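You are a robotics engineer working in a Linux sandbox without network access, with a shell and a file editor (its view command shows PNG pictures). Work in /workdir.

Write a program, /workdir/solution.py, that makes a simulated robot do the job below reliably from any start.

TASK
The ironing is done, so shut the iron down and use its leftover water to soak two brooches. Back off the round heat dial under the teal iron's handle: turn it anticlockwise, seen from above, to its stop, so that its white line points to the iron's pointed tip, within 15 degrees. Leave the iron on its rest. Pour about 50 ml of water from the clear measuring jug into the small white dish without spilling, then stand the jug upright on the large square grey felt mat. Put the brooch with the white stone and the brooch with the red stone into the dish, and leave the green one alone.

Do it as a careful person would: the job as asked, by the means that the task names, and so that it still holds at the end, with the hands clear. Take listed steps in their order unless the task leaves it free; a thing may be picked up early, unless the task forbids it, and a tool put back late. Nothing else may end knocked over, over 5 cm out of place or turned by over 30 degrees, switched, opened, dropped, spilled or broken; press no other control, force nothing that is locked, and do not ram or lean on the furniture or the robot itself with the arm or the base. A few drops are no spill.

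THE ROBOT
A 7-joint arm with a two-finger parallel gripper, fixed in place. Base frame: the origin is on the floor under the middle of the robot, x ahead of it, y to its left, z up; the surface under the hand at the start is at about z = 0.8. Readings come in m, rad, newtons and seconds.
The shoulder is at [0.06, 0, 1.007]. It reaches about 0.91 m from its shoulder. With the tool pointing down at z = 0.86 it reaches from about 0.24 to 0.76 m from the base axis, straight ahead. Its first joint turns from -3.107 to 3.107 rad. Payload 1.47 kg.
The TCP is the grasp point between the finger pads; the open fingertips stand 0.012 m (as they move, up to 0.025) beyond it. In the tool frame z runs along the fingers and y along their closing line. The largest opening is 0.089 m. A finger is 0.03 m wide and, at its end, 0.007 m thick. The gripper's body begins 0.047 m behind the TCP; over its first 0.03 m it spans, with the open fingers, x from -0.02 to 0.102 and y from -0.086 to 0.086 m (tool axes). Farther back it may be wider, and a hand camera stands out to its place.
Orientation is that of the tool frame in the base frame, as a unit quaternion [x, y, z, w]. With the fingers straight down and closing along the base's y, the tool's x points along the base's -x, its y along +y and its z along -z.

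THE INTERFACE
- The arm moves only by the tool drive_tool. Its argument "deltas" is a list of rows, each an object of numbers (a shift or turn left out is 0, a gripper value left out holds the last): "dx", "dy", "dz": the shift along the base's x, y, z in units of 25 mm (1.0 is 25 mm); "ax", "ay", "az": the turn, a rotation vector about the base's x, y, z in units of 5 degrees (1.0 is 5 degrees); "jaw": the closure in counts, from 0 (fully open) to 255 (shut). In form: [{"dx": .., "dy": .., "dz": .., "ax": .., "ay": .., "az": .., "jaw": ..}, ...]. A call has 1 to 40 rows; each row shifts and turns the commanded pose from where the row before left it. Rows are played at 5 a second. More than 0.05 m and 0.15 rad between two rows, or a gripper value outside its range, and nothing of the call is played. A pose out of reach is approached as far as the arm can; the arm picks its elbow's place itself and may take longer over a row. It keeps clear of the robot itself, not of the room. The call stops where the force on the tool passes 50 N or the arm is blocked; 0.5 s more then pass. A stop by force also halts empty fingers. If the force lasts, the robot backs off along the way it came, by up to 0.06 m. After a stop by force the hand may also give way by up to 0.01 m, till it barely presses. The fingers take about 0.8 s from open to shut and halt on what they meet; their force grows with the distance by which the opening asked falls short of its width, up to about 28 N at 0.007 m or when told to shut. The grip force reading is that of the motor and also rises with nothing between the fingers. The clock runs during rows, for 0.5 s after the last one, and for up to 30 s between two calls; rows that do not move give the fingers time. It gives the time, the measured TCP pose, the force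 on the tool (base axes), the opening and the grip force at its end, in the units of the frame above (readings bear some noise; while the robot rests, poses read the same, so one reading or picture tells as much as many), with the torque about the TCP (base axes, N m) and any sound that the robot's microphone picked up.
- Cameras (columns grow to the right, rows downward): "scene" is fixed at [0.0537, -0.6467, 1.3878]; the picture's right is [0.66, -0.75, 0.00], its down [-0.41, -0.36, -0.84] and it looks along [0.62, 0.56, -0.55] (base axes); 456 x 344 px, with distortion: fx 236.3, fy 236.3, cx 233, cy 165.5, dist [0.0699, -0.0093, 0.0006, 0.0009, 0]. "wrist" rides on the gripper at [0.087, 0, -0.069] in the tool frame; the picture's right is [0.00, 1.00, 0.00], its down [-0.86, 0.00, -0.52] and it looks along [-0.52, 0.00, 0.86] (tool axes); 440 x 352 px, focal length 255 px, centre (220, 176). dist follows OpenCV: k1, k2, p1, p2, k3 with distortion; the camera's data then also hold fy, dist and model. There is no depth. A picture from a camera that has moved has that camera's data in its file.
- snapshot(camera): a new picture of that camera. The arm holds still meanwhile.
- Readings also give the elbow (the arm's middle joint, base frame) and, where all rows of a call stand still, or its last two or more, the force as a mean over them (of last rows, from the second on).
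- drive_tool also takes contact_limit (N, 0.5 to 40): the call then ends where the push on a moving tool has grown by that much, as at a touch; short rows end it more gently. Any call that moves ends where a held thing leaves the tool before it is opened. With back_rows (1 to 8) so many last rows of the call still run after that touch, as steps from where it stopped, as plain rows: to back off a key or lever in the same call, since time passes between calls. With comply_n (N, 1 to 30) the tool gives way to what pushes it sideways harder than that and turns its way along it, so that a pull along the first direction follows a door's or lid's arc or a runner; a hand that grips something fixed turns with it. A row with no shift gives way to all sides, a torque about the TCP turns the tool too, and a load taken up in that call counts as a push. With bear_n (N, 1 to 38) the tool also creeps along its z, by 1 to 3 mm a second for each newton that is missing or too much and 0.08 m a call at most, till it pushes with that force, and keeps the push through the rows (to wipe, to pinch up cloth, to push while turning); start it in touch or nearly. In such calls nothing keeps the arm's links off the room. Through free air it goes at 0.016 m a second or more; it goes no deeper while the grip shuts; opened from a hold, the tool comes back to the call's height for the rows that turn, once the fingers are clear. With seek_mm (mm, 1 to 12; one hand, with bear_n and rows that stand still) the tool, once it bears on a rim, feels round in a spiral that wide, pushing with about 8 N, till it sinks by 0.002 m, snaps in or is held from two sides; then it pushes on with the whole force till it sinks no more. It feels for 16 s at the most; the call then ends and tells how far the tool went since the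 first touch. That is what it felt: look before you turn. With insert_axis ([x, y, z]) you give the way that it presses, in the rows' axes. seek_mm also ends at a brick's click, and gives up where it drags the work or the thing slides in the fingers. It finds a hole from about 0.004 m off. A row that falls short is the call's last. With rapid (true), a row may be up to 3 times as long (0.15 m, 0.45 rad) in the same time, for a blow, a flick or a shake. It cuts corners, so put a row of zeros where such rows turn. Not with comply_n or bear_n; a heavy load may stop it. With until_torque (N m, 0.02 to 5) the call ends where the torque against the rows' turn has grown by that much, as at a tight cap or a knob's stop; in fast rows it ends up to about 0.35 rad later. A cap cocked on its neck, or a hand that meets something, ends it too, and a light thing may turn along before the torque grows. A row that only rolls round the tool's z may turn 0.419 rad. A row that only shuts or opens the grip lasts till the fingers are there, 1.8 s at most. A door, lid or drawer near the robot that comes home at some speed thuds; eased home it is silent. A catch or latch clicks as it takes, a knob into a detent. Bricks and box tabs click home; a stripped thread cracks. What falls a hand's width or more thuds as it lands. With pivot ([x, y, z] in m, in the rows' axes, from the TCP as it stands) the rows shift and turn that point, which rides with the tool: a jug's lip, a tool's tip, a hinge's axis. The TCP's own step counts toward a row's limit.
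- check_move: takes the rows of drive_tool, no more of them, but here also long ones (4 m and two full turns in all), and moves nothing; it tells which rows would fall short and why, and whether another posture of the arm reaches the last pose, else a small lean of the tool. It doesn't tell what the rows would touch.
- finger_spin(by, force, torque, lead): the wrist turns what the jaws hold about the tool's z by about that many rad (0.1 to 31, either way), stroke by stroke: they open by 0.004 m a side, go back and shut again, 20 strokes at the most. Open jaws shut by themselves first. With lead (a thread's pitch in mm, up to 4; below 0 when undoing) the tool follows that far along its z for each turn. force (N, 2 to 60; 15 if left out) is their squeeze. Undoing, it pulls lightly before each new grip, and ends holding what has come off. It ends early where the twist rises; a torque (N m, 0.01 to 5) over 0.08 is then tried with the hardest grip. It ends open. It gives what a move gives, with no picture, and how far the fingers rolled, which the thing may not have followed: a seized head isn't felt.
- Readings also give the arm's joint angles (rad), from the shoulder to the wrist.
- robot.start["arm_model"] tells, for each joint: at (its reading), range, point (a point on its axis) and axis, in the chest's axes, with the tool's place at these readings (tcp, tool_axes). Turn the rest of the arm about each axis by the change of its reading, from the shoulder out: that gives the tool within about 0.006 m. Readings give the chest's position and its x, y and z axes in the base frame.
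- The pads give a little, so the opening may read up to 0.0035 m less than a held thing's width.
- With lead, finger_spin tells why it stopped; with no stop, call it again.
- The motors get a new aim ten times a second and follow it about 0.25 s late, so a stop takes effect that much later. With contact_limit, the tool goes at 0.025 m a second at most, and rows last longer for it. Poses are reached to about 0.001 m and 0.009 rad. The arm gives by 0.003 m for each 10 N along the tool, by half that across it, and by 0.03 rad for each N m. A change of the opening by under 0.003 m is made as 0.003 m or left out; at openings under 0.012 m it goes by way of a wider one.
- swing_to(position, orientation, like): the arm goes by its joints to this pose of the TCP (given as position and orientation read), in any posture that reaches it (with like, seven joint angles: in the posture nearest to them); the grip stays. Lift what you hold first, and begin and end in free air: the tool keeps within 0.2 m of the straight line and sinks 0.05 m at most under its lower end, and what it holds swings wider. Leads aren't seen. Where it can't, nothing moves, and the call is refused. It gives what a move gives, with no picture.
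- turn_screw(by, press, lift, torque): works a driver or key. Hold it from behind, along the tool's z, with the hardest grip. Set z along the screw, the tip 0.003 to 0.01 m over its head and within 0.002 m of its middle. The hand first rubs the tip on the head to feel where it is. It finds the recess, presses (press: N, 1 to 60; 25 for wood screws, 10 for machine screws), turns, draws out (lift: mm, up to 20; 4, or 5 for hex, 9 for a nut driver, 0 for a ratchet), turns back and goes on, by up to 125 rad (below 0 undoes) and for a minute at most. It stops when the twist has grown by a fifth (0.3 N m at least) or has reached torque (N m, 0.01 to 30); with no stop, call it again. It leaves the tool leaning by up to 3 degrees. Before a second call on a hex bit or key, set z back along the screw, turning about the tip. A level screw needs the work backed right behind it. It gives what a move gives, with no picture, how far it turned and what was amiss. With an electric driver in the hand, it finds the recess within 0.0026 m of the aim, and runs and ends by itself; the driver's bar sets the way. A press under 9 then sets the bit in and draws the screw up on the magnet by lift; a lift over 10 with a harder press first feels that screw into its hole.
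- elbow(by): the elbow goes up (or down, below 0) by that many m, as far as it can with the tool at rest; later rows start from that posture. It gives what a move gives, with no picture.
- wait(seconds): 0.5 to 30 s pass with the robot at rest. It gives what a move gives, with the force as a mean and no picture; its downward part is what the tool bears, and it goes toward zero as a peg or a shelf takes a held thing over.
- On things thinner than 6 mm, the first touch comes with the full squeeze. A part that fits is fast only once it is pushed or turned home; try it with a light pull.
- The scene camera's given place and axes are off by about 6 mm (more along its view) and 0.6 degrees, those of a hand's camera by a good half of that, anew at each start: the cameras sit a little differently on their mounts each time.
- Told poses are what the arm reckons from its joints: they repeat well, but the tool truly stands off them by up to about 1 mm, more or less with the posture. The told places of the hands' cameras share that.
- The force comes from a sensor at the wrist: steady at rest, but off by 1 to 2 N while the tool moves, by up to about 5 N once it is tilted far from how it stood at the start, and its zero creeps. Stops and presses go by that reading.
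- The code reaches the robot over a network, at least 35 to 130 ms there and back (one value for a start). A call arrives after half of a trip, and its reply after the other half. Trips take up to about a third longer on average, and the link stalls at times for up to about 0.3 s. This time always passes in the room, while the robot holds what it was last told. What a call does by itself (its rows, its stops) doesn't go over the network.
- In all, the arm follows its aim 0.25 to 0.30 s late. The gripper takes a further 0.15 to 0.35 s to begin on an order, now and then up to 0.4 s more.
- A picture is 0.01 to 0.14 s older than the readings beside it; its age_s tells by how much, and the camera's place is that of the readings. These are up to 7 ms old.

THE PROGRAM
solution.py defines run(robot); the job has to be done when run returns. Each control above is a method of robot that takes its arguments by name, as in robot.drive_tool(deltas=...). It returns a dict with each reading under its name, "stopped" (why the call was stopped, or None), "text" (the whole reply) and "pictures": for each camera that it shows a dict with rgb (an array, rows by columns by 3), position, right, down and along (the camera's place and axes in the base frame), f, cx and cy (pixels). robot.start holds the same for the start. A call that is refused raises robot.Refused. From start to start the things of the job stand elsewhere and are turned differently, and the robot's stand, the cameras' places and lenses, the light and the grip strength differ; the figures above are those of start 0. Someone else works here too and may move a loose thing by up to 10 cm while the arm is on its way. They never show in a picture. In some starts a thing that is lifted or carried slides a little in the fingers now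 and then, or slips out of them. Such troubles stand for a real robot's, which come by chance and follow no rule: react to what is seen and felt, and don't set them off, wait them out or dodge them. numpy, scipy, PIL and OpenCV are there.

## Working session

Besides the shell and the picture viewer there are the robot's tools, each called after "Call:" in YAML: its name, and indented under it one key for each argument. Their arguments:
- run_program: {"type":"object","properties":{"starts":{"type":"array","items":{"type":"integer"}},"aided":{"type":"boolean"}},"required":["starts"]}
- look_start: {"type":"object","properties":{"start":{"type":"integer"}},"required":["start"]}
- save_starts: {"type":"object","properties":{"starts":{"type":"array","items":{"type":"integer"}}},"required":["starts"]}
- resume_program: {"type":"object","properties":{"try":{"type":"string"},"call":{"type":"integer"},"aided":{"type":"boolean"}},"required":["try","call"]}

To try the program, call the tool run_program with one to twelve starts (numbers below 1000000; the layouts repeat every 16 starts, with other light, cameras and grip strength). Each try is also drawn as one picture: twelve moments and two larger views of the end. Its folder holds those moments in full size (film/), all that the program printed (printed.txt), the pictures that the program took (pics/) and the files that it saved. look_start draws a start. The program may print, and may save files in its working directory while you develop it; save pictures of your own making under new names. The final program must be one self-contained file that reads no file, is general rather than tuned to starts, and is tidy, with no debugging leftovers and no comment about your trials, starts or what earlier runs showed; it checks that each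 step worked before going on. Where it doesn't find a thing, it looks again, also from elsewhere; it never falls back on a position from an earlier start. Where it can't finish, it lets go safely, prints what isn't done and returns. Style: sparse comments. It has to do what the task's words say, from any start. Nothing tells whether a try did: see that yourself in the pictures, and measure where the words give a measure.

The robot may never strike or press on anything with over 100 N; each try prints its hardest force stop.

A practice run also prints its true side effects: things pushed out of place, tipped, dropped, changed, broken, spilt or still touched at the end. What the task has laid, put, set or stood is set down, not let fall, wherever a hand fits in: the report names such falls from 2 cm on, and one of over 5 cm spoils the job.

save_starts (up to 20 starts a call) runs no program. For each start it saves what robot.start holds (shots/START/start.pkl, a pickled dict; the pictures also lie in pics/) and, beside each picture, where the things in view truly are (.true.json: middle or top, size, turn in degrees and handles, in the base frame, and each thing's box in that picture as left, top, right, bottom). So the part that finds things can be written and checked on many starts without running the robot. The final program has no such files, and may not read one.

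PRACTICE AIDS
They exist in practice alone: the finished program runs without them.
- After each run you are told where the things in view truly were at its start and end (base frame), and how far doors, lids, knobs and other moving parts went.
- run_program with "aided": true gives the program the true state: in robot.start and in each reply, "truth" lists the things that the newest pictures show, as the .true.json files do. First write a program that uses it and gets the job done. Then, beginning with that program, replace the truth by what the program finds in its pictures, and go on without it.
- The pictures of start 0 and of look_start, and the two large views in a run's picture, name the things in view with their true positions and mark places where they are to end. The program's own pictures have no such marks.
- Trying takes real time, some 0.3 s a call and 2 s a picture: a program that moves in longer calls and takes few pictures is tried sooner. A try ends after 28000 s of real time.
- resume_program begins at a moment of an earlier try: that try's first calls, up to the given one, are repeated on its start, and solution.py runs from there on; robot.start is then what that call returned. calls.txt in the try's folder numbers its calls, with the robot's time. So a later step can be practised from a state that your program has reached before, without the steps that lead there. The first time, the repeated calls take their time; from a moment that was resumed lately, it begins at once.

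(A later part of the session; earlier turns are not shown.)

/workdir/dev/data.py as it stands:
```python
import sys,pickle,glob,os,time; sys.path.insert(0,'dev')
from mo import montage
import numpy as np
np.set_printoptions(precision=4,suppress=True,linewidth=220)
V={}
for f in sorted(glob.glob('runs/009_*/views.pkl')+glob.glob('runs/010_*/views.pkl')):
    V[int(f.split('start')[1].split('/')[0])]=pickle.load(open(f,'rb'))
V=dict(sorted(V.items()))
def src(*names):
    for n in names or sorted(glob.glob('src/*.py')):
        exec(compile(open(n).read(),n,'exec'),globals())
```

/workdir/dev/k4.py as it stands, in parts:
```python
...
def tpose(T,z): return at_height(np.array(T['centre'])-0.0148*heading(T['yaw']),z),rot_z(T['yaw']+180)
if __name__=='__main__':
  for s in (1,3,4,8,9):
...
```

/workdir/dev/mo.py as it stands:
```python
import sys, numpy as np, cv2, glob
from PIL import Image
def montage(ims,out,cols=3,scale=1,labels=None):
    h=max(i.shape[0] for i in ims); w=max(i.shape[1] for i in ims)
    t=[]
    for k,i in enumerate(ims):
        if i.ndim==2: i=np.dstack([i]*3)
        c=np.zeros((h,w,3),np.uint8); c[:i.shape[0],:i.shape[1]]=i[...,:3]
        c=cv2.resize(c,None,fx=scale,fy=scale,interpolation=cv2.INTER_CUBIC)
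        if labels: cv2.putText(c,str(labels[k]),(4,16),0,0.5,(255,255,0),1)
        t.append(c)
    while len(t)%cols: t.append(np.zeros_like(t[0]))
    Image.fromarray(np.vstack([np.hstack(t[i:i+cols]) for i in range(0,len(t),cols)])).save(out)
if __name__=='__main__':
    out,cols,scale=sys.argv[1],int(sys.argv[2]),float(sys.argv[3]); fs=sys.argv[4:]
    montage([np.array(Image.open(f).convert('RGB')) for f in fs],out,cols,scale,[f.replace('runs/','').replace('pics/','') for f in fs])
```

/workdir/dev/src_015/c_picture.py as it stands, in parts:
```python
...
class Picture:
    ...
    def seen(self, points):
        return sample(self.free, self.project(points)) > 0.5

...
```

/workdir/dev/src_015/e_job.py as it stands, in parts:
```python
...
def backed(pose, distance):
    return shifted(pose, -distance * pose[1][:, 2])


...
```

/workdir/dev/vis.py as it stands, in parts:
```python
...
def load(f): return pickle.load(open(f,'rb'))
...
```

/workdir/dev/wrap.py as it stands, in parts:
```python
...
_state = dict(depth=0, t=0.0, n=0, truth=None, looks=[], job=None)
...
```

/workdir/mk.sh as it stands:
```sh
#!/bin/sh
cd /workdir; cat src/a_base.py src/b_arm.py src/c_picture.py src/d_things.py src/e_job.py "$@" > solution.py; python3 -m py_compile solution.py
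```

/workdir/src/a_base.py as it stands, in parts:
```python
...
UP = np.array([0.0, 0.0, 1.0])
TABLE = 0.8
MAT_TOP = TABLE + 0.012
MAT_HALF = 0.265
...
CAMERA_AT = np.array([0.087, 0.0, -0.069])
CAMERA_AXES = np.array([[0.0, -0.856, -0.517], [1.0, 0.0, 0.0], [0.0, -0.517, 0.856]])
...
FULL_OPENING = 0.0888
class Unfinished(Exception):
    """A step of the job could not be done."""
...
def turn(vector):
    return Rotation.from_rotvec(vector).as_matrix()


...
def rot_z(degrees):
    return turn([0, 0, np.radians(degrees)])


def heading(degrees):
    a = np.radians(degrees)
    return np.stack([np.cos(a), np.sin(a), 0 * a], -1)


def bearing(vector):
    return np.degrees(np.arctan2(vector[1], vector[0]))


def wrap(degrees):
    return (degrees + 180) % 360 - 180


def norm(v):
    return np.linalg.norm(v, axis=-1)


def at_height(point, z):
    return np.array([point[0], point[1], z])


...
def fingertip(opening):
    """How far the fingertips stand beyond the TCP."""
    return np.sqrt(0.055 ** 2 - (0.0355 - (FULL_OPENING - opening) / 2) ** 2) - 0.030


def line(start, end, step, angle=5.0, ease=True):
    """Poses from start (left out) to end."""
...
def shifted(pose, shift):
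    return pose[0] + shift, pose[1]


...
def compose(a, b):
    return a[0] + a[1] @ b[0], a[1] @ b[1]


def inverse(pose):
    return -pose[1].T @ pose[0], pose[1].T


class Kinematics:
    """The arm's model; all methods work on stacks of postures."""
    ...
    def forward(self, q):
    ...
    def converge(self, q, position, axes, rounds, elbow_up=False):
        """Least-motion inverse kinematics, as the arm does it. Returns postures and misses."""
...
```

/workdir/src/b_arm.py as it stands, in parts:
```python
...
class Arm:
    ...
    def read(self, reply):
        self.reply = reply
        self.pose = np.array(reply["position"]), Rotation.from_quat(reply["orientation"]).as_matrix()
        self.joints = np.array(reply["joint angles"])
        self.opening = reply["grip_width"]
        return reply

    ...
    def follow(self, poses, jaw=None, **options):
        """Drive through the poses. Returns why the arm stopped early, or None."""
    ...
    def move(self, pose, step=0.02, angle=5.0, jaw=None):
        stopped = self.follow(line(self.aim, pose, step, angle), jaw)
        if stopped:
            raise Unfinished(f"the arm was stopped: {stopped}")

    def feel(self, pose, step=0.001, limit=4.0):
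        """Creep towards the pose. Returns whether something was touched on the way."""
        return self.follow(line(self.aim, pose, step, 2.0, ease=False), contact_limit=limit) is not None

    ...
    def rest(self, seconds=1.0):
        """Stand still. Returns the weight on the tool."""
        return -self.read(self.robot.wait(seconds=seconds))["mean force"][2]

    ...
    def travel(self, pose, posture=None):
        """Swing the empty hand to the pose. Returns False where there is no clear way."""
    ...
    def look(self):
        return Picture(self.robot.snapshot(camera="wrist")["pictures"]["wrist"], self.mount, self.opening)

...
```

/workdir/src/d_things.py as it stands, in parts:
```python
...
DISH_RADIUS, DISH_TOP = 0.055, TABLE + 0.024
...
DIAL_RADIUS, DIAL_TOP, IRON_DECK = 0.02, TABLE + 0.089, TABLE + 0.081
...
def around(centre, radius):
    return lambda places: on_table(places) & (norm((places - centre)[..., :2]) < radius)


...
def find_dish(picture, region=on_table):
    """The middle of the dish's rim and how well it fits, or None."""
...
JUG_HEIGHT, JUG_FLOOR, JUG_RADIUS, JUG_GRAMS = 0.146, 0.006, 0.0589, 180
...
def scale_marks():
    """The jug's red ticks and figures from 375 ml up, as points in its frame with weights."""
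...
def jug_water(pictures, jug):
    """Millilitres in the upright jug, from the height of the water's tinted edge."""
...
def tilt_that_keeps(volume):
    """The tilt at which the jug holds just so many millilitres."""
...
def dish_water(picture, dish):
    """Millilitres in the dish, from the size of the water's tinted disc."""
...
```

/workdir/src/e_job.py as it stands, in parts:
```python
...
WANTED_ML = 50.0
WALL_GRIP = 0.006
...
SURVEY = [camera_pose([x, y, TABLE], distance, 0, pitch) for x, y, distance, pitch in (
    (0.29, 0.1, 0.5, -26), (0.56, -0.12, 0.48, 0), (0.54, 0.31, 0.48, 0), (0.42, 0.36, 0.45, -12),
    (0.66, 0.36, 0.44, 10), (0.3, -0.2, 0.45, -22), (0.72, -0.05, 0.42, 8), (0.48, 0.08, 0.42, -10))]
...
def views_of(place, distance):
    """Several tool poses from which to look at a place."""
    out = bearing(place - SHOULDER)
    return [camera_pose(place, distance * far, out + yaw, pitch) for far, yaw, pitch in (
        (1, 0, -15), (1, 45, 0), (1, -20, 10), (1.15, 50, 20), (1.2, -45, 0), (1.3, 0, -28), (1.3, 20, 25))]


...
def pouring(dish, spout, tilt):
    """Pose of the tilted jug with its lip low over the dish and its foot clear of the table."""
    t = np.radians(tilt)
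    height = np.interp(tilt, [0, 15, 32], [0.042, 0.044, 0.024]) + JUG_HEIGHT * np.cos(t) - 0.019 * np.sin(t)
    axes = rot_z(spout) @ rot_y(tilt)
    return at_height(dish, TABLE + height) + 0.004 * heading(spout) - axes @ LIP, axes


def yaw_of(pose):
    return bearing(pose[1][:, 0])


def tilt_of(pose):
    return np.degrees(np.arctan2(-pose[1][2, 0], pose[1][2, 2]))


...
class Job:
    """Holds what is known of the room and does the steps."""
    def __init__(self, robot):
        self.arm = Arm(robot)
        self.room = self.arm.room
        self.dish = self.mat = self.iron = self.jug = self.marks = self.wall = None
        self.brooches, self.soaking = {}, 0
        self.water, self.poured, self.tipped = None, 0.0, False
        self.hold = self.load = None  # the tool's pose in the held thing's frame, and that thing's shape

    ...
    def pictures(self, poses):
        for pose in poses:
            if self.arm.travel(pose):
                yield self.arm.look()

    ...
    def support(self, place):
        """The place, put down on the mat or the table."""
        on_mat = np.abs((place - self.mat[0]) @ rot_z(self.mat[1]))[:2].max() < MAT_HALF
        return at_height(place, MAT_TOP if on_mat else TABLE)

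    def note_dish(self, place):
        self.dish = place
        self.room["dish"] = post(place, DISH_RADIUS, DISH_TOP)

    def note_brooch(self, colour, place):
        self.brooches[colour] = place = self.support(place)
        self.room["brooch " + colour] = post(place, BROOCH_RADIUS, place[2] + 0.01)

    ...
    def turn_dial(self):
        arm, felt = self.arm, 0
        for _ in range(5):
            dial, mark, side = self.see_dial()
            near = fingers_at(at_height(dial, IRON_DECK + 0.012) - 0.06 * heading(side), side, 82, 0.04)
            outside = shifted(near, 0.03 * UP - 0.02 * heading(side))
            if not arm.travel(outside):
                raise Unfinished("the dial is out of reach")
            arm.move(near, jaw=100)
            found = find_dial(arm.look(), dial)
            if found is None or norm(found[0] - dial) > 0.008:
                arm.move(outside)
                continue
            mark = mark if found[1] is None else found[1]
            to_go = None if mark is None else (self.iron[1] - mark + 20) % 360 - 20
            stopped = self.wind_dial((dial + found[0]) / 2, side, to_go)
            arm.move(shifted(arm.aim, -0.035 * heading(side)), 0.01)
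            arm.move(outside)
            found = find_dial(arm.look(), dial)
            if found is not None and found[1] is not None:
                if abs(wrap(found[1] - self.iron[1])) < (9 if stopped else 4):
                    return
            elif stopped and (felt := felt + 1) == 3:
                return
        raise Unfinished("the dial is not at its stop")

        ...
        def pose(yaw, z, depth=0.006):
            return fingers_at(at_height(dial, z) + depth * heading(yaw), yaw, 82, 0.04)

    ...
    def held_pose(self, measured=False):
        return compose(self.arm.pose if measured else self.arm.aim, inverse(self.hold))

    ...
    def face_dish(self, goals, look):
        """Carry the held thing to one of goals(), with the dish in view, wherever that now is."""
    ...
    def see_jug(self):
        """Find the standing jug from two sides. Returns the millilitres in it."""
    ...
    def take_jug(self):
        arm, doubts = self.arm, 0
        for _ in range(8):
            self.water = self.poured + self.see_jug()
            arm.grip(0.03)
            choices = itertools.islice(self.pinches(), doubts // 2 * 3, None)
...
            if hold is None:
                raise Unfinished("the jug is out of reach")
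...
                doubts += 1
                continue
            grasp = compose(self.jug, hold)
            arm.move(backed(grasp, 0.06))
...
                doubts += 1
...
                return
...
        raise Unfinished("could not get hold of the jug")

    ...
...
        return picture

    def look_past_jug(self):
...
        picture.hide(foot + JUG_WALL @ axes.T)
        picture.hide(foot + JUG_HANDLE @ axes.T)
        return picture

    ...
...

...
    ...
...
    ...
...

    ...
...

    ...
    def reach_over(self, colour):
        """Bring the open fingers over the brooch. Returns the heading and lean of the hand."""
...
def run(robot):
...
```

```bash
            hold = next((h for h, q in choices if arm.travel(backed(compose(self.jug, h), 0.08), q)), None)
            if hold is None:
                raise Unfinished("the jug is out of reach")
            if not self.jug_stands(arm.look(), hold):
                doubts += 1
                continue
            grasp = compose(self.jug, hold)
            arm.move(backed(grasp, 0.06))
            if arm.feel(grasp, 0.005, 4) or not self.jug_stands(picture := arm.look(), hold):
                doubts += 1
            elif self.lift_jug(picture):
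                return
            arm.move(backed(grasp, 0.08), 0.012)
        raise Unfinished("could not get hold of the jug")

    def lift_jug(self, picture):
        """Pinch the wall between the fingers and lift. Returns whether the jug came along."""
        arm, empty = self.arm, self.arm.rest()
        self.marks, self.load = learn_marks(picture, self.jug), JUG_POINTS
        self.hold = compose(inverse(self.jug), arm.pose)
        if 0.0015 < arm.grip(0) < 0.014:
            arm.move(shifted(arm.aim, 0.025 * UP), 0.004)
            grams = (arm.rest() - empty) / 0.00981
            self.track_jug()
            if arm.opening > 0.0015 and grams > JUG_GRAMS and self.held_pose()[0][2] > self.jug[0][2] + 0.012:
                del self.room["jug body"], self.room["jug handle"]
                self.water = self.poured + np.median([self.water - self.poured, jug_water([picture], self.jug),
                                                      grams - JUG_GRAMS])
                return True
            arm.feel(shifted(arm.aim, -0.025 * UP), 0.002, 2)
        self.hold = None
        arm.grip(0.03)
        return False

    def track_jug(self):
        """Look how the jug now sits in the fingers."""
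        picture = self.arm.look()
        pose, fit = fit_marks(picture, self.marks, self.held_pose(True), self.hold[0], HELD, 0.9)
        if fit > 0.35:
            self.hold = compose(inverse(pose), self.arm.pose)
        return picture

    def look_past_jug(self):
        picture, (foot, axes) = self.track_jug(), self.held_pose()
        picture.hide(foot + JUG_WALL @ axes.T)
        picture.hide(foot + JUG_HANDLE @ axes.T)
        return picture

    def with_jug(self, step):
        """Do a step with the jug in hand, taking it again if it slips out or is stood down meanwhile."""
        for _ in range(5):
            try:
                if self.hold is None:
                    self.take_jug()
                if step():
                    return
            except Slipped:
                pose = self.release(self.arm.opening)
                self.note_jug(pose[0], yaw_of(pose))
        raise Unfinished("the jug does not stay in the fingers")

    def mat_spots(self):
        span = np.arange(-0.15, 0.151, 0.03)
        spots = self.mat[0] + np.array([(x, y, 0) for x in span for y in span]) @ rot_z(self.mat[1]).T
        space = np.min([norm((spots - place)[:, :2]) + (0.13 if name == "green" else 0)
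                        for name, place in dict(self.brooches, dish=self.dish).items()], 0)
        return spots[np.argsort(norm(spots - SHOULDER) - 3 * np.minimum(space, 0.3))]

    def table_spots(self):
        spots = CENTRE + np.array([(x, y, 0) for x in np.arange(-0.12, 0.16, 0.03) for y in np.arange(-0.2, 0.37, 0.03)])
        space = np.min([distance(spots) for name, distance in self.room.items() if name != "table"], 0)
        return spots[np.argsort(norm(spots - self.held_pose()[0]) + 9 * np.maximum(0.08 - space, 0))]

    def stand_jug(self, spots):
        """Set the jug down on one of the spots. Returns whether it is seen to stand there."""
        arm, spout = self.arm, yaw_of(self.held_pose())
        goals = [(spot + 0.028 * UP, rot_z(spout + a)) for spot in spots[:16]
                 for a in (0, 30, -30, 60, -60, 100, -100, 140, -140, 180)]
        paths = [self.in_hand([goal, shifted(goal, -0.035 * UP), shifted(goal, 0.06 * UP)]) for goal in goals]
        gaps = arm.rehearse(paths, load=in_tool(JUG_POINTS, self.hold), ignore=("mat", "table"))[0]
        if not self.carry_to_one_of(itertools.compress(goals, gaps > 0.02)):
            raise Unfinished("found no place to stand the jug")
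        self.track_jug()
        spot, axes = self.support(self.held_pose()[0]), rot_z(yaw_of(self.held_pose()))
        if not any(arm.feel(compose((spot + z * UP, axes), self.hold), step, 3)
                   for z, step in ((0.01, 0.003), (-0.02, 0.0008))):
            raise Unfinished("the jug did not come down on anything")
        hold, pose = self.hold, self.release(0.03)
        self.note_jug(pose[0], yaw_of(pose))
        if not self.jug_stands(arm.look(), hold):
            self.see_jug()
        return norm(self.jug[0] - spot) < 0.04

    def park_jug(self):
        self.with_jug(lambda: self.stand_jug(self.mat_spots()))

    # ------------------------------------------------------------ pouring

    def tip(self, tilt):
        """Tilt the jug over the dish, let the water run and come back. Returns the tilt reached, or None."""
        arm, home = self.arm, self.held_pose()
        spout = yaw_of(home)

        def tilting(a, b):
            return [pouring(self.dish, spout, t) for t in a + (b - a) * (1 - np.cos(np.linspace(0, np.pi, 22))) / 2]

        forth = line(home, pouring(self.dish, spout, 0), 0.018) + tilting(0, tilt - 6)[1:]
        if not arm.accepts(self.in_hand(forth + [pouring(self.dish, spout, tilt + 1)])):
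            return None
        self.tipped = True
        self.carry(forth)
        for _ in range(8):
            self.track_jug()
            short = tilt - tilt_of(self.held_pose(True))
            if short < 0.25:
                break
            goal = pouring(self.dish, spout, tilt_of(self.held_pose()) + (short - 1.5 if short > 2.5 else 0.85 * short))
            self.carry(line(self.held_pose(), goal, 0.003, 1.0))
        for _ in range(2):
            if tilt_of(self.held_pose(True)) < tilt + 0.7:
                arm.rest(0.8)
                self.track_jug()
        reached, back = tilt_of(self.held_pose(True)), tilting(tilt_of(self.held_pose()), 0)
        self.carry(back[1:] + line(back[-1], (home[0], back[-1][1]), 0.018))
        return reached

    def read_poured(self, picture):
        """Millilitres in the dish; where its water does not show, what has left the jug."""
        seen = dish_water(picture, self.dish)
        gone = self.water - jug_water([Picture(picture.data, self.arm.mount, self.arm.opening)], self.held_pose(True))
        return seen if seen > 10 or gone < 30 else gone

    def fill_dish(self):
        """Pour in steps, measuring after each. Returns False if the jug was stood down for a new grip."""
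        shunned, offset, reached = [], 0.0, None

        def goals():
            return (pose for pose in self.pour_places(self.hold)
                    if all(abs(wrap(yaw_of(pose) - spout)) > 15 for spout in shunned))

        picture = self.face_dish(goals, self.look_past_jug)
        for _ in range(14):
            before, self.poured = self.poured, self.read_poured(picture) if self.tipped else 0.0
            if self.poured > WANTED_ML - 5:
                return True
            if JUG_HEIGHT - backed(self.hold, -fingertip(WALL_GRIP))[0][2] < 0.015:
                self.stand_jug(self.table_spots())
                return False
            if reached is not None and self.poured > max(before + 3, 10):
                offset = reached - tilt_that_keeps(self.water - self.poured) - 0.15
            elif reached is not None:
                offset += 0.4 if self.poured > 10 else 0.8
            reached = self.tip(tilt_that_keeps(self.water - (WANTED_ML if self.poured > 10 else 30)) + offset)
            if reached is None:
                shunned.append(yaw_of(self.held_pose()))
            picture = self.look_past_jug()
            found = find_dish(picture, around(self.dish, 0.16))
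            if reached is None or found is None or norm(found[0] - self.dish) > 0.008:
                picture = self.face_dish(goals, self.look_past_jug)
            else:
                self.note_dish(found[0])
        raise Unfinished("the dish did not fill")

    def pour(self):
        self.with_jug(self.fill_dish)

    # ------------------------------------------------------------ the brooches

    def brooch_in(self, picture, colour):
        """The brooch's place, if the picture shows it outside the dish."""
        guess, others = self.brooches[colour], [p for c, p in self.brooches.items() if c != colour]
        found = [f for f in find_brooches(picture, ground=guess[2]) if norm((f[1] - self.dish)[:2]) > DISH_RADIUS]
        faceless = [place for stone, place, fit in found if stone is None and fit > 1.5
                    and norm(place - guess) < 0.06 and all(norm(place - other) > 0.03 for other in others)]
        return next(iter([place for stone, place, _ in found if stone == colour] + faceless), None)

    def seek_brooch(self, colour):
        """Look all round for the brooch. Returns whether it lies outside the dish."""
        for picture in self.pictures(views_of(self.brooches[colour], 0.3)[:3] + SURVEY):
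            place = self.brooch_in(picture, colour)
            if place is not None:
                self.note_brooch(colour, place)
                return True
        return False

    def reach_over(self, colour):
        """Bring the open fingers over the brooch. Returns the heading and lean of the hand."""
        place = self.brooches[colour]
        options = [(bearing(place - SHOULDER) + a, lean) for lean in (0, 12, 24)
                   for a in (0, -30, 30, -60, 60, -90, 90, -130, 130)]
        paths = [[shifted(fingers_at(place, *option, 0.046), z * UP) for z in (0.07, 0.03, 0.001)] for option in options]
        gaps, trails = self.arm.rehearse(paths, opening=0.046, ignore=("mat", "table", "brooch " + colour))
        for i in [*np.flatnonzero(gaps > 0.008), *np.flatnonzero(gaps > 0.002)]:
            if self.arm.travel(paths[i][0], trails[i, 0]):
                return options[i]
        raise Unfinished(f"the {colour} brooch is out of reach")

    def take_brooch(self, colour):
        """Returns whether the brooch is in the fingers."""
        arm, guess = self.arm, self.brooches[colour]
        arm.grip(0.046)
        yaw, lean = self.reach_over(colour)
        place = self.brooch_in(arm.look(), colour)
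        if place is None:
            if not self.seek_brooch(colour):
                raise Unfinished(f"could not find the {colour} brooch")
            yaw, lean = self.reach_over(colour)
            if norm(self.brooches[colour] - guess) > 0.006:
                return False
        else:
            self.note_brooch(colour, place)
        place = self.brooches[colour]
        if norm(place - guess) > 0.011:
            return False
        down = fingers_at(place, yaw, lean, arm.opening)
        arm.move(shifted(down, 0.025 * UP))
        if not arm.feel(shifted(down, 0.004 * UP), 0.004, 3):
            arm.feel(shifted(down, -0.006 * UP), 0.0008, 3)
        if abs(arm.pose[0][2] - down[0][2]) < 0.0035:
            arm.move(shifted(arm.aim, (fingertip(0.03) - fingertip(arm.opening) + 0.0008) * UP))
            if 0.025 < arm.grip(0) < 0.036:
                self.hold, self.load = compose(inverse((place, rot_z(yaw))), arm.aim), BROOCH_POINTS
                self.carry(line(self.held_pose(), (at_height(place, TABLE + 0.04), rot_z(yaw)), 0.006))
                del self.room["brooch " + colour]
                return True
            arm.grip(0.046)
        arm.move(shifted(down, 0.07 * UP))
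        return False

    def lay_in_dish(self):
        arm = self.arm

        def goals():
            return ((self.dish + 0.02 * UP, rot_z(bearing(self.dish - SHOULDER) + a))
                    for a in (0, 30, -30, 60, -60, 90, -90))

        self.face_dish(goals, arm.look)
        aside = heading(bearing(self.dish - SHOULDER)) * (0.015 if self.soaking else -0.015)
        spot = at_height(self.dish, DISH_FLOOR + 0.007) + aside, self.held_pose()[1]
        self.carry(line(self.held_pose(), shifted(spot, 0.025 * UP), 0.012))
        if arm.feel(compose(spot, self.hold), 0.002, 2):
            arm.move(shifted(arm.aim, 0.002 * UP))
        return self.release(max(arm.opening, 0.03) + 0.007)[0]

    def dish_shows(self, count):
        """Whether so many brooches are seen lying in the dish."""
        for picture in itertools.chain([self.arm.look()], self.pictures(views_of(self.dish, 0.19)[:3])):
            found = find_dish(picture, around(self.dish, 0.16))
            if found is not None:
                self.note_dish(found[0])
                if len(find_brooches(picture, around(self.dish, 0.035), DISH_FLOOR + 0.002, 0.8)) >= count:
                    return True
        return False

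    def soak(self, colour):
        for _ in range(10):
            try:
                if not self.take_brooch(colour):
                    continue
                place = self.lay_in_dish()
            except Slipped:
                place = self.release(self.arm.opening)[0]
            self.note_brooch(colour, place)
            if norm((place - self.dish)[:2]) < 0.075 \
                    and (self.dish_shows(self.soaking + 1) or not self.seek_brooch(colour)):
                self.soaking += 1
                del self.room["brooch " + colour]
                return
        raise Unfinished(f"could not put the {colour} brooch into the dish")

    # ------------------------------------------------------------ ending

    def retire(self):
        any(self.arm.travel(pose) for pose in SURVEY)

    def let_go(self):
        arm = self.arm
        if self.hold is not None and self.load is JUG_POINTS:
            self.stand_jug(self.table_spots())
        elif self.hold is not None:
            arm.feel(shifted(arm.aim, -0.2 * UP), 0.003, 2)
            self.release(arm.opening + 0.01)
        else:
            arm.grip(arm.opening + 0.012)
            arm.feel(backed(arm.aim, 0.06), 0.005, 6)
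        self.retire()


def run(robot):
    job = Job(robot)
    steps = [("look round", job.survey), ("turn the dial off", job.turn_dial), ("pour 50 ml", job.pour),
             ("stand the jug on the mat", job.park_jug), ("soak the white brooch", lambda: job.soak("white")),
             ("soak the red brooch", lambda: job.soak("red")), ("clear the hand", job.retire)]
    for i, (_, step) in enumerate(steps):
        try:
            step()
        except (Unfinished, robot.Refused) as trouble:
            print(f"Stopped: {trouble}. Not done: " + "; ".join(name for name, _ in steps[i:]))
            try:
                job.let_go()
            except (Unfinished, robot.Refused) as further:
                print(f"The hand could not be cleared: {further}")
            return
E
python3 - <<'E'
s=open('/workdir/dev/wrap.py').read()
a=s.index('for _n in "find_dish'); b=s.index('_trace(Arm, "travel")')
s=s[:a]+'''for _n in "find_dish find_brooches find_iron find_dial find_mat find_jug jug_water dish_water calibrate".split():
    _trace(globals(), _n)
for _n in [n for n in vars(Job) if n in """survey see_dial turn_dial wind_dial see_jug take_jug lift_jug face_dish pour park_jug stand_jug take_brooch lay_in_dish soak retire
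        reach_over tip let_go seek_brooch dish_shows fill_dish""".split()]:
    _trace(Job, _n, True)
for _n in "way_to jug_stands read_poured".split():
    _trace(Job, _n)
_fit_marks = fit_marks


def fit_marks(picture, marks, jug, pinched, play, blur):
    pose, fit = _fit_marks(picture, marks, jug, pinched, play, blur)
    d = compose(inverse(jug), pose)
    _say("- marks", picture, f"fit {fit:.2f} tilt {tilt_of(pose):.2f} at pinch {np.round((d[0] + d[1] @ pinched - pinched) * 1e3, 1)} turn",
         np.round(np.degrees(turn_between(np.eye(3), d[1])), 2), f"pinch {bearing(pinched):.0f} z {pinched[2]:.4f}")
    return pose, fit


'''+s[b:]
s=s.replace("hold=job.hold, dish=job.dish)","hold=job.hold, dish=job.dish, jug=job.jug)")
s=s.replace('''print("calls", _state["n"], "time", _state["t"])''','''print("calls", _state["n"], "time", _state["t"], "poured", round(_state["job"].poured, 1))''')
open('/workdir/dev/wrap.py','w').write(s)
E
./mk.sh dev/wrap.py; cat dev/plan.py | head -60
```

```text
PLAN=[(0.004,[[52,54,55,55.5,56,56.3,56.3]+[56.3]*30+[54,50]])]
```

```bash
cd /workdir && python3 - <<'E'
s=open('src/e_job.py').read()
def rep(a,b):
    global s
    assert s.count(a)==1,(s.count(a),a)
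    s=s.replace(a,b)
rep('''        place = self.brooch_in(arm.look(), colour)
        if place is None:
            if not self.seek_brooch(colour):
                raise Unfinished(f"could not find the {colour} brooch")
            yaw, lean = self.reach_over(colour)
            if norm(self.brooches[colour] - guess) > 0.006:
                return False
        else:
            self.note_brooch(colour, place)
        place = self.brooches[colour]
        if norm(place - guess) > 0.011:
            return False
''','''        in_view = self.spot_brooch(arm.look(), colour)
        if not in_view and not self.seek_brooch(colour):
            raise Unfinished(f"could not find the {colour} brooch")
        place = self.brooches[colour]
        if norm(place - guess) > 0.011:
            return False
        if not in_view:
            yaw, lean = self.reach_over(colour)
''')
rep('''    def brooch_in(self, picture, colour):
        """The brooch's place, if the picture shows it outside the dish."""''','''    def spot_brooch(self, picture, colour):
        """Note the brooch's place if the picture shows it outside the dish. Returns whether it does."""''')
rep('''        return next(iter([place for stone, place, _ in found if stone == colour] + faceless), None)

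    def seek_brooch(self, colour):
        """Look all round for the brooch. Returns whether it lies outside the dish."""
        for picture in self.pictures(views_of(self.brooches[colour], 0.3)[:3] + SURVEY):
            place = self.brooch_in(picture, colour)
            if place is not None:
                self.note_brooch(colour, place)
                return True
        return False
''','''        places = [place for stone, place, _ in found if stone == colour] + faceless
        if places:
            self.note_brooch(colour, places[0])
        return bool(places)

    def seek_brooch(self, colour):
        views = views_of(self.brooches[colour], 0.3)[:3] + SURVEY
        return any(self.spot_brooch(picture, colour) for picture in self.pictures(views))
''')
rep("self.water, self.poured, self.tipped = None, 0.0, False","self.water, self.tipped = None, False")
rep("self.water = self.poured + self.see_jug()","self.water = self.see_jug()")
rep('''                self.water = self.poured + np.median([self.water - self.poured, jug_water([picture], self.jug),
                                                      grams - JUG_GRAMS])
''','''                self.water = np.median([self.water, jug_water([picture], self.jug), grams - JUG_GRAMS])
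''')
rep("            arm.move(shifted(arm.aim, 0.025 * UP), 0.004)\n","            arm.follow(line(arm.aim, shifted(arm.aim, 0.025 * UP), 0.004))\n")
rep('''    def read_poured(self, picture):''','''    def read_poured(self, picture, total):''')
rep("gone = self.water - jug_water(","gone = total - jug_water(")
a=s.index("        picture = self.face_dish(goals, self.look_past_jug)\n        for _ in range(14):"); b=s.index("        raise Unfinished(\"the dish did not fill\")")
s=s[:a]+'''        picture = self.face_dish(goals, self.look_past_jug)
        poured = dish_water(picture, self.dish) if self.tipped else 0.0
        total = self.water + poured
        for _ in range(14):
            if poured > WANTED_ML - 5:
                return True
            if JUG_HEIGHT - backed(self.hold, -fingertip(WALL_GRIP))[0][2] < 0.015:
                self.stand_jug(self.table_spots())
                return False
            reached = self.tip(tilt_that_keeps(total - (WANTED_ML if poured > 10 else 30)) + offset)
            if reached is None:
                shunned.append(yaw_of(self.held_pose()))
                self.face_dish(goals, self.look_past_jug)
                continue
            picture = self.look_past_jug()
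            found = find_dish(picture, around(self.dish, 0.16))
            if found is None or norm(found[0] - self.dish) > 0.008:
                picture = self.face_dish(goals, self.look_past_jug)
            else:
                self.note_dish(found[0])
            before, poured = poured, self.read_poured(picture, total)
            if poured > max(before + 3, 10):
                offset = reached - tilt_that_keeps(total - poured) - 0.1
            else:
                offset += 0.4 if poured > 10 else 0.8
'''+s[b:]
rep("shunned, offset, reached = [], 0.0, None","shunned, offset = [], 0.0")
rep('''        self.track_jug()
        spot, axes = self.support(self.held_pose()[0]), rot_z(yaw_of(self.held_pose()))
        if not any(arm.feel(compose((spot + z * UP, axes), self.hold), step, 3)
                   for z, step in ((0.01, 0.003), (-0.02, 0.0008))):
            raise Unfinished("the jug did not come down on anything")
''','''        hanging = arm.rest()
        self.track_jug()
        spot, axes = self.support(self.held_pose()[0]), rot_z(yaw_of(self.held_pose()))
        for z, step in ((0.01, 0.003), (-0.012, 0.0008), (-0.016, 0.0008), (-0.02, 0.0008)):
            if arm.feel(compose((spot + z * UP, axes), self.hold), step, 3.5) and arm.rest() < hanging - 1:
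                break
        if arm.rest() > hanging - 1 and arm.opening > 0.0015:
            raise Unfinished("the jug did not come down on anything")
''')
rep('''        any(self.arm.travel(pose) for pose in SURVEY)
''','''        if not any(self.arm.travel(pose) for pose in SURVEY):
            raise Unfinished("found no way up for the hand")
''')
rep('''            if found is not None and found[1] is not None:
                if abs(wrap(found[1] - self.iron[1])) < (9 if stopped else 4):
                    return
            elif stopped and (felt := felt + 1) == 3:
                return
''','''            if found is None or found[1] is None:
                unseen_stops += stopped
            elif abs(wrap(found[1] - self.iron[1])) < (9 if stopped else 4):
                return
            if unseen_stops == 3:
                return
''')
rep("arm, felt = self.arm, 0","arm, unseen_stops = self.arm, 0")
open('src/e_job.py','w').write(s)
s=open('dev/wrap.py').read()
s=s.replace('''"poured", round(_state["job"].poured, 1))''','''"poured", _state.get("poured"))''')
s=s.replace('''_fit_marks = fit_marks
''','''_fit_marks, _read = fit_marks, Job.read_poured


def _read2(self, *a):
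    r = _read(self, *a)
    _state.setdefault("poured", []).append(round(float(r)))
    return r


Job.read_poured = _read2
''')
open('dev/wrap.py','w').write(s)
E
./mk.sh dev/wrap.py; cat dev/p1.py | head -60; python3 - <<'E'
import pickle
v=pickle.load(open('/workdir/runs/009_start0/views.pkl','rb'))
print(type(v),len(v)); print(v[0].keys() if isinstance(v[0],dict) else [type(x) for x in v[0]])
E
```

```text
def run(robot):
    import pickle, types
    L = {l['n']: l for l in pickle.load(open('/workdir/runs/012_start0/looks.pkl', 'rb'))}[62]
    now = robot.start
    robot.start = pickle.load(open('/workdir/shots/0/start.pkl', 'rb'))
    job = Job(robot); arm = job.arm
    arm.aim, arm.mount, job.hold, job.dish, arm.opening = L['aim'], L['mount'], L['hold'], np.array([0.2693, -0.1264, 0.824]), 0.006
    look, spout = job.held_pose(), 260
    out = []
    def P(ts, ahead): return [shifted(pouring(job.dish, spout, t), (ahead - 0.004) * heading(spout)) for t in ts]
    def cos(a, b, n): return list(a + (b - a) * (1 - np.cos(np.linspace(0, np.pi, n + 1)[1:])) / 2)
    for ahead, ts in PLAN:
        start = P([0], ahead)[0]
        arm.follow(job.in_hand(line(look, start, 0.018, ease=True) + P(cos(0, 50, 20), ahead)))
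        t0 = arm.reply['time']
        for part in ts:
            arm.follow(job.in_hand(P(part, ahead)))
            print(round(arm.reply['time'] - t0, 1), arm.reply.get('mean force'), end='; ')
        arm.follow(job.in_hand(P(cos(ts[-1][-1], 0, 18), ahead) + line(start, look, 0.018, ease=True)))
        p = job.look_past_jug(); out.append(p.data['rgb'])
        print(dish_water(p, job.dish))
    pickle.dump(out, open('out.pkl', 'wb'))Traceback (most recent call last):
  File "<stdin>", line 2, in <module>
FileNotFoundError: [Errno 2] No such file or directory: '/workdir/runs/009_start0/views.pkl'
```

```bash
cd /workdir && ls runs/009_start1 runs/010_start8 | head -30; cat dev/e7.py | head -50; cat dev/fake.py | head -40; python3 - <<'E'
exec(open('dev/data.py').read())
print(V.keys()); v=V[1]; print(type(v),len(v)); 
x=v[0]; print(x.keys() if isinstance(x,dict) else [type(a) for a in x])
E
```

```text
runs/009_start1:
calls.txt
film
film.png
pics
printed.txt
solution.py
views.pkl

runs/010_start8:
calls.txt
film
film.png
pics
printed.txt
solution.py
views.pkl
import pickle
def thing(o,name): return [x for x in o['truth'] if x['name']==name]
def run(robot):
    arm=Arm(robot); out={}; st={}
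    arm.room['wall']=side_wall(0.52); arm.room['things']=box([0.7,0.2,0.8],[0.32,0.5,0.2])
    def view(name,pose):
        if not arm.travel(pose): print('no way',name,pose[0],arm.model.postures([pose])); return
        o=robot.snapshot(camera='wrist')
        out[name]=dict(pic=o['pictures']['wrist'],o={k:v for k,v in arm.reply.items() if k not in('pictures',)},truth=o['truth'])
        for t in o['truth']: st[t['name']]={**st.get(t['name'],{}),**t}
    view('S3',(np.array([0.43,0.1,1.18]),tool_axes(0,5)))
    view('S2',camera_pose([0.56,-0.12,0.8],0.48,0,0))
    view('S1',camera_pose([0.52,0.30,0.8],0.48,0,0))
    out['scene']=robot.snapshot(camera='scene')['pictures']['scene']
    j=st['measuring jug']; c=at_height(np.array(j['centre'])-0.0155*heading(j['yaw']),0.945)
    d=np.array(st['iron heat dial']['centre'])
    del arm.room['things']
    arm.room['iron']=box(at_height(d-[0.015,0,0],0.8),[0.15,0.07,0.085]); arm.room['handle']=box(at_height(d+[0.01,0,0],0.8),[0.1,0.02,0.16]); arm.room['jug']=post(c,0.1,0.945); arm.room['wall']=side_wall(max(c[1]+0.07,d[1]+0.28))
    az=bearing(c-SHOULDER)
    view('J1',camera_pose(c-[0,0.02,0],0.27,90,0))
    view('J2',camera_pose(c-[0,0.01,0],0.2,90,5))
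    view('J3',camera_pose(c-0.05*UP,0.29,90,30))
    view('J4',camera_pose(c-0.05*UP,0.28,az-20,10))
    view('D0',camera_pose(d,0.3,90,45))
    view('D1',camera_pose(d,0.21,90,51))
    view('D2',camera_pose(d,0.185,75,48))
    m=st['pressing mat']['top']
    for n,b in (('B1',[-0.03,0.2,0]),('B2',[-0.2,0.22,0]),('B3',[0.03,-0.06,0])):
        b=np.array(m)+b
        if n=='B3': view(n,camera_pose(b,0.25,bearing(b-SHOULDER),0))
        else: view(n,(b+0.09*UP,tool_axes(bearing(b-SHOULDER),0)))
    e=np.array(st['trinket dish']['centre'])
    view('E1',(e+0.11*UP+[0.01,0,0],tool_axes(bearing(e-SHOULDER),0)))
    out['start']=robot.start; out['truth']=st
    pickle.dump(out,open('views.pkl','wb'))
# dry run of solution.py's travel logic without the simulator
import pickle,json,sys,time
exec(open('solution.py').read())
class Fake:
    def __init__(s,n):
        s.start=pickle.load(open(f'shots/{n}/start.pkl','rb')); s.n=0
        s.T=sum([json.load(open(f'shots/{n}/pics/000_{c}.true.json'))['things'] for c in('wrist','scene')],[])
    def swing_to(s,position,orientation,like):
        s.n+=1
        return {'position':position,'orientation':orientation,'joint angles':like,'grip_width':0.0888,'stopped':None}
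    def snapshot(s,camera): return {'pictures':s.start['pictures'],'truth':s.T}
import os
for n in range(16):
    f=Fake(n); t=time.time(); run(f); print(n,f.n,round(time.time()-t,2))
os.remove('views.pkl')
dict_keys([1, 2, 3, 4, 5, 6, 7, 8, 9, 10, 11, 12, 13, 14, 15])
<class 'dict'> 17Traceback (most recent call last):
  File "<stdin>", line 3, in <module>
KeyError: 0
```

```bash
cd /workdir && cat > dev/dry.py <<'E'
# kinematic dry run with stubbed vision
exec(open('dev/data.py').read()); src()
import json,traceback
class Refused(Exception): pass
class Dry:
    Refused=Refused
    def __init__(s,n,ml=330,events=()):
        s.start=pickle.load(open(f'shots/{n}/start.pkl','rb')); s.k=Kinematics(s.start); s.q=np.array(s.start['joint angles'])
        s.pose=s.k.forward(s.q[None]); s.pose=(s.pose[0][0],s.pose[1][0]); s.w=.0888; s.calls=0; s.rows=0; s.events=list(events)
        T=[t for c in('wrist','scene') for t in json.load(open(f'shots/{n}/pics/000_{c}.true.json'))['things']]
        T={**{t['name']:t for t in T},**(V[n]['truth'] if n in V else {})}
        j=T['measuring jug']; s.jug=(at_height(np.array(j['centre'])-0.0148*heading(j['yaw']),.8),rot_z(j['yaw']+180))
        s.dish=at_height(T['trinket dish']['centre'],DISH_TOP); s.dial=at_height(T['iron heat dial']['centre'],DIAL_TOP); s.mat=at_height(T['pressing mat']['top'],MAT_TOP)
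        s.b={c:s.mat+o for c,o in (('white',[-.03,.2,0]),('red',[-.2,.22,0]),('green',[.03,-.06,0]))}
        s.ml,s.inDish,s.mark,s.held=ml,0,10.,None; s.maxh=0
    def reply(s,stopped=None):
        s.calls+=1; w=(s.ml+180)*.00981 if s.held=='jug' and s.jug[0][2]>s.ground(s.jug[0])+.0005 else 0
        return {'position':s.pose[0],'orientation':Rotation.from_matrix(s.pose[1]).as_quat(),'joint angles':s.q,'grip_width':s.w,'stopped':stopped,'mean force':[0,0,-w]}
    def ground(s,p): return MAT_TOP if np.abs(p-s.mat)[:2].max()<MAT_HALF else TABLE
    def check_move(s,deltas): return {'text':''}
    def wait(s,seconds): return s.reply()
    def swing_to(s,position,orientation,like):
        assert s.held is None; s.q=np.array(like); s.pose=(np.array(position),Rotation.from_quat(orientation).as_matrix()); return s.reply()
    def snapshot(s,camera):
        d=dict(s.start['pictures']['wrist'],position=s.pose[0]+s.pose[1]@CAMERA_AT); d.update(zip(('right','down','along'),(s.pose[1]@CAMERA_AXES).T)); return {'pictures':{'wrist':d}}
    def drive_tool(s,deltas,contact_limit=None,until_torque=None):
        assert 1<=len(deltas)<=40
        for r in deltas:
            s.rows+=1; d=np.array([r['dx'],r['dy'],r['dz']])*.025; a=np.radians(np.array([r['ax'],r['ay'],r['az']])*5)
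            assert norm(d)<=.05 and norm(a)<=.15,(norm(d),norm(a))
            s.pose=(s.pose[0]+d,turn(a)@s.pose[1]); q,miss=s.k.converge(s.q[None],s.pose[0],s.pose[1],5); s.q=q[0]
            if miss[0]>2e-3: print('   MISS',miss,s.pose[0])
            tip=s.pose[0]+s.pose[1][:,2]*fingertip(s.w)
            if 'jaw' in r:
                w=FULL_OPENING*(1-r['jaw']/255)
                if s.held and w>s.w+.002: s.held=None
                if s.held is None:
                    s.w=w
                    if norm(tip-s.dial)<.015 and w<.04: s.held,s.w='dial',.0396
                    l=(s.pose[0]-s.jug[0])
                    if w<.005 and abs(norm(l[:2])-.058)<.012 and l[2]<.16 and l[2]>.1: s.held,s.w,s.rel='jug',.006,compose(inverse(s.pose),s.jug)
                    for c,p in s.b.items():
                        if w<.03 and norm(tip-p)<.012: s.held,s.w,s.rel=c,.031,compose(inverse(s.pose),(p,np.eye(3)))
            if s.held=='dial':
                s.mark+=np.degrees(a[2])
                if s.mark>180: s.mark=180; return s.reply('torque')
            elif s.held=='jug':
                s.jug=compose(s.pose,s.rel); t=tilt_of(s.jug)
                if t<3: s.maxh=max(s.maxh,s.jug[0][2]-TABLE)
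                while tilt_that_keeps(s.ml)<t: s.ml-=1; s.inDish+=1
                if t<3 and s.jug[0][2]<=s.ground(s.jug[0]) and d[2]<0 and contact_limit: return s.reply('touch')
            elif s.held: s.b[s.held]=compose(s.pose,s.rel)[0]; s.maxh=max(s.maxh,s.b[s.held][2]-TABLE)
            elif contact_limit and d[2]<0:
                low=min((s.pose[0]+s.pose[1]@[x,0,fingertip(s.w)])[2] for x in(-.015,.015))
                if low<(IRON_DECK if norm((tip-s.dial)[:2])<.04 else s.ground(tip)): return s.reply('touch')
            if s.events and s.held==s.events[0][0]:
                s.events[0][1]-=1
                if s.events[0][1]<0 and (s.held!='jug' or tilt_of(s.jug)<3):
                    e=s.events.pop(0); print('   event',e)
                    if e[2]=='slide': s.rel=compose(s.rel,(-0.012*UP,np.eye(3))); continue
                    if s.held=='jug': s.jug=(at_height(s.jug[0],s.ground(s.jug[0])),s.jug[1])
                    else: s.b[s.held]=at_height(s.b[s.held],s.ground(s.b[s.held]))
                    s.held,s.w=None,0; return s.reply('left')
        return s.reply()
def vis(p,x): return bool(p.seen(np.array([x]))[0])
calibrate=lambda p:(np.zeros(6),2)
find_dish=lambda p,region=on_table:(R.dish,2) if vis(p,R.dish) and region(R.dish) else None
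find_mat=lambda p:(R.mat,0,2)
find_iron=lambda p:(at_height(R.dial-[.149,0,0],.818),180,1)
find_bottle=lambda p:at_height(R.dial+[.155,.22,0],.8)
find_dial=lambda p,near:(R.dial,R.mark)
find_jug=lambda p,region=on_table,z=TABLE,least=1:(R.jug[0],yaw_of(R.jug),2) if vis(p,R.jug[0]+.14*UP) and region(R.jug[0]) else None
find_brooches=lambda p,region=on_table,ground=MAT_TOP,least=1:[(c,at_height(x,ground),2) for c,x in R.b.items() if vis(p,x) and region(x)]
jug_water=lambda p,j:R.ml
dish_water=lambda p,d:R.inDish
learn_marks=lambda p,j:scale_marks()
def fit_marks(p,m,j,*a): return R.jug,2*float(p.seen(R.jug[0]+m[0]@R.jug[1].T).mean())
_l=Job.lift_jug
def l2(self,p):
    r=_l(self,p); h=self.hold
    if r: print('   hold',round(bearing(h[0])),'lean',round(np.degrees(np.arccos(-h[1][2,2]))),'cam az',round(bearing(h[0]+h[1]@CAMERA_AT)),'marks seen',round(fit_marks(p,self.marks,0)[1]/2,2))
    return r
Job.lift_jug=l2
_t=Job.tip
def t2(self,t):
    if not self.tipped: print('   spout',round(yaw_of(self.held_pose())),'look',self.held_pose()[0],'foot',pouring(self.dish,yaw_of(self.held_pose()),0)[0])
    return _t(self,t)
Job.tip=t2
if __name__=='__main__':
  ev=eval(sys.argv[2]) if len(sys.argv)>2 else []
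  for n in eval(sys.argv[1]):
    R=Dry(n,events=[list(e) for e in ev]); t=time.time(); print('start',n)
    try: run(R)
    except Exception: traceback.print_exc()
    print('   mark',R.mark,'dish',R.inDish,'jug',R.jug[0]-R.mat,'b',[round(float(norm((x-R.dish)[:2])),3) for x in R.b.values()],'maxh',round(R.maxh,3),'calls',R.calls,'rows',R.rows,f'{time.time()-t:.0f}s')
E
python3 dev/dry.py "range(1,16)"
```

```text
start 1
   hold 140 lean 10 cam az 82 marks seen 0.78
   spout 100 look [0.3269 0.4137 0.842 ] foot [0.2736 0.2553 0.842 ]
   mark 180 dish 52 jug [-0.15   -0.09   -0.0002] b [0.015, 0.015, 0.681] maxh 0.045 calls 112 rows 873 3s
start 2
   hold 140 lean 3 cam az 85 marks seen 0.8
   spout 0 look [0.427 0.235 0.842] foot [0.2803 0.315  0.842 ]
   mark 180 dish 52 jug [-0.15   -0.09   -0.0002] b [0.015, 0.015, 0.606] maxh 0.045 calls 114 rows 955 2s
start 3
   hold -140 lean 3 cam az -85 marks seen 0.46
   spout 70 look [0.2492 0.0885 0.842 ] foot [ 0.2742 -0.0767  0.842 ]
   MISS [0.0031] [ 0.282  -0.0131  0.8594]
   MISS [0.0054] [ 0.282  -0.0131  0.8575]
   MISS [0.0077] [ 0.282  -0.0131  0.8556]
   MISS [0.0099] [ 0.282  -0.0131  0.8536]
   MISS [0.0121] [ 0.282  -0.0131  0.8517]
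   MISS [0.0143] [ 0.282  -0.0131  0.8498]
   MISS [0.0165] [ 0.282  -0.0131  0.8479]
   MISS [0.0187] [ 0.282  -0.0131  0.8459]
   MISS [0.0208] [ 0.282  -0.0131  0.844 ]
   MISS [0.0229] [ 0.282  -0.0131  0.8421]
   MISS [0.025] [ 0.282  -0.0131  0.8402]
   MISS [0.027] [ 0.282  -0.0131  0.8382]
   MISS [0.027] [ 0.282  -0.0131  0.8382]
   MISS [0.027] [ 0.282  -0.0131  0.8382]
   MISS [0.0248] [ 0.282  -0.0131  0.8403]
   MISS [0.0186] [ 0.282  -0.0131  0.846 ]
   MISS [0.009] [ 0.282  -0.0131  0.8544]
   mark 180 dish 52 jug [-0.15   -0.09   -0.0002] b [0.015, 0.015, 0.496] maxh 0.045 calls 112 rows 853 2s
start 4
   hold 140 lean 3 cam az 85 marks seen 0.8
   spout 10 look [0.5361 0.1154 0.842 ] foot [0.3743 0.1884 0.842 ]
   mark 180 dish 52 jug [-0.15   -0.09   -0.0002] b [0.015, 0.015, 0.506] maxh 0.045 calls 112 rows 866 3s
start 5
   hold 140 lean 3 cam az 85 marks seen 0.8
   spout 90 look [0.346 0.337 0.842] foot [0.266  0.1903 0.842 ]
   mark 180 dish 52 jug [-0.15   -0.09   -0.0002] b [0.015, 0.015, 0.69] maxh 0.045 calls 113 rows 875 3s
start 6
   hold 105 lean 10 cam az 47 marks seen 0.89
   spout 140 look [0.3158 0.4018 0.842 ] foot [0.3051 0.2541 0.842 ]
   mark 180 dish 52 jug [-0.15   -0.09   -0.0002] b [0.015, 0.015, 0.689] maxh 0.045 calls 114 rows 871 3s
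start 7
   hold -140 lean 3 cam az -85 marks seen 0.46
   spout 80 look [0.2419 0.2538 0.894 ] foot [0.2454 0.0433 0.842 ]
   MISS [0.0094] [0.2473 0.1036 0.8647]
   MISS [0.0177] [0.2439 0.1017 0.8632]
   MISS [0.0202] [0.2439 0.1017 0.8613]
   MISS [0.0227] [0.2439 0.1017 0.8594]
   MISS [0.0251] [0.2439 0.1017 0.8575]
   MISS [0.0275] [0.2439 0.1017 0.8556]
   MISS [0.0299] [0.2439 0.1017 0.8536]
   MISS [0.0323] [0.2439 0.1017 0.8517]
   MISS [0.0346] [0.2439 0.1017 0.8498]
   MISS [0.0369] [0.2439 0.1017 0.8479]
   MISS [0.0392] [0.2439 0.1017 0.8459]
   MISS [0.0415] [0.2439 0.1017 0.844 ]
   MISS [0.0437] [0.2439 0.1017 0.8421]
   MISS [0.0459] [0.2439 0.1017 0.8402]
   MISS [0.0481] [0.2439 0.1017 0.8382]
   MISS [0.048] [0.2439 0.1017 0.8382]
   MISS [0.0479] [0.2439 0.1017 0.8382]
   MISS [0.0454] [0.2439 0.1017 0.8403]
   MISS [0.0385] [0.2439 0.1017 0.846 ]
   MISS [0.028] [0.2439 0.1017 0.8544]
   MISS [0.015] [0.2439 0.1017 0.8646]
   mark 180 dish 52 jug [-0.15   -0.09   -0.0002] b [0.015, 0.015, 0.572] maxh 0.094 calls 113 rows 899 2s
start 8
   hold 150 lean 3 cam az 95 marks seen 0.87
   spout -90 look [ 0.258 -0.199  0.842] foot [ 0.318  -0.0123  0.842 ]
   mark 180 dish 52 jug [-0.15   -0.12   -0.0002] b [0.015, 0.015, 0.442] maxh 0.045 calls 113 rows 891 2s
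start 9
   hold -150 lean 20 cam az -90 marks seen 0.69
   spout 110 look [0.2469 0.4344 0.934 ] foot [0.2988 0.2333 0.842 ]
   mark 180 dish 52 jug [-0.15   -0.09   -0.0002] b [0.015, 0.015, 0.648] maxh 0.134 calls 114 rows 934 2s
start 10
   hold -140 lean 3 cam az -85 marks seen 0.46
   spout 80 look [0.2404 0.3361 0.894 ] foot [0.2474 0.1453 0.842 ]
   mark 180 dish 52 jug [-0.15   -0.09   -0.0002] b [0.015, 0.015, 0.625] maxh 0.094 calls 112 rows 895 3s
start 11
   hold -140 lean 10 cam az -82 marks seen 0.62
   spout 30 look [0.3773 0.2673 0.842 ] foot [0.2902 0.1247 0.842 ]
   mark 180 dish 52 jug [-0.15   -0.09   -0.0002] b [0.015, 0.015, 0.529] maxh 0.045 calls 120 rows 1159 3s
start 12
   hold -140 lean 3 cam az -85 marks seen 0.46
   spout 90 look [0.246 0.284 0.894] foot [0.286  0.0973 0.842 ]
   mark 180 dish 52 jug [-0.15   -0.09   -0.0002] b [0.015, 0.015, 0.608] maxh 0.094 calls 112 rows 895 2s
start 13
   hold -140 lean 3 cam az -85 marks seen 0.46
   spout 60 look [0.2967 0.0543 0.842 ] foot [ 0.2926 -0.1128  0.842 ]
   mark 180 dish 52 jug [-0.15   -0.12   -0.0002] b [0.015, 0.015, 0.422] maxh 0.045 calls 111 rows 883 2s
start 14
   hold 140 lean 3 cam az 85 marks seen 0.8
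   spout 0 look [0.436 0.207 0.842] foot [0.2893 0.287  0.842 ]
   mark 180 dish 52 jug [-0.15   -0.09   -0.0002] b [0.015, 0.015, 0.656] maxh 0.045 calls 116 rows 920 2s
start 15
   hold -140 lean 3 cam az -85 marks seen 0.46
   spout 30 look [0.4223 0.2973 0.842 ] foot [0.3352 0.1546 0.842 ]
   mark 180 dish 52 jug [-0.15   -0.09   -0.0002] b [0.015, 0.015, 0.6] maxh 0.045 calls 112 rows 860 2s
```

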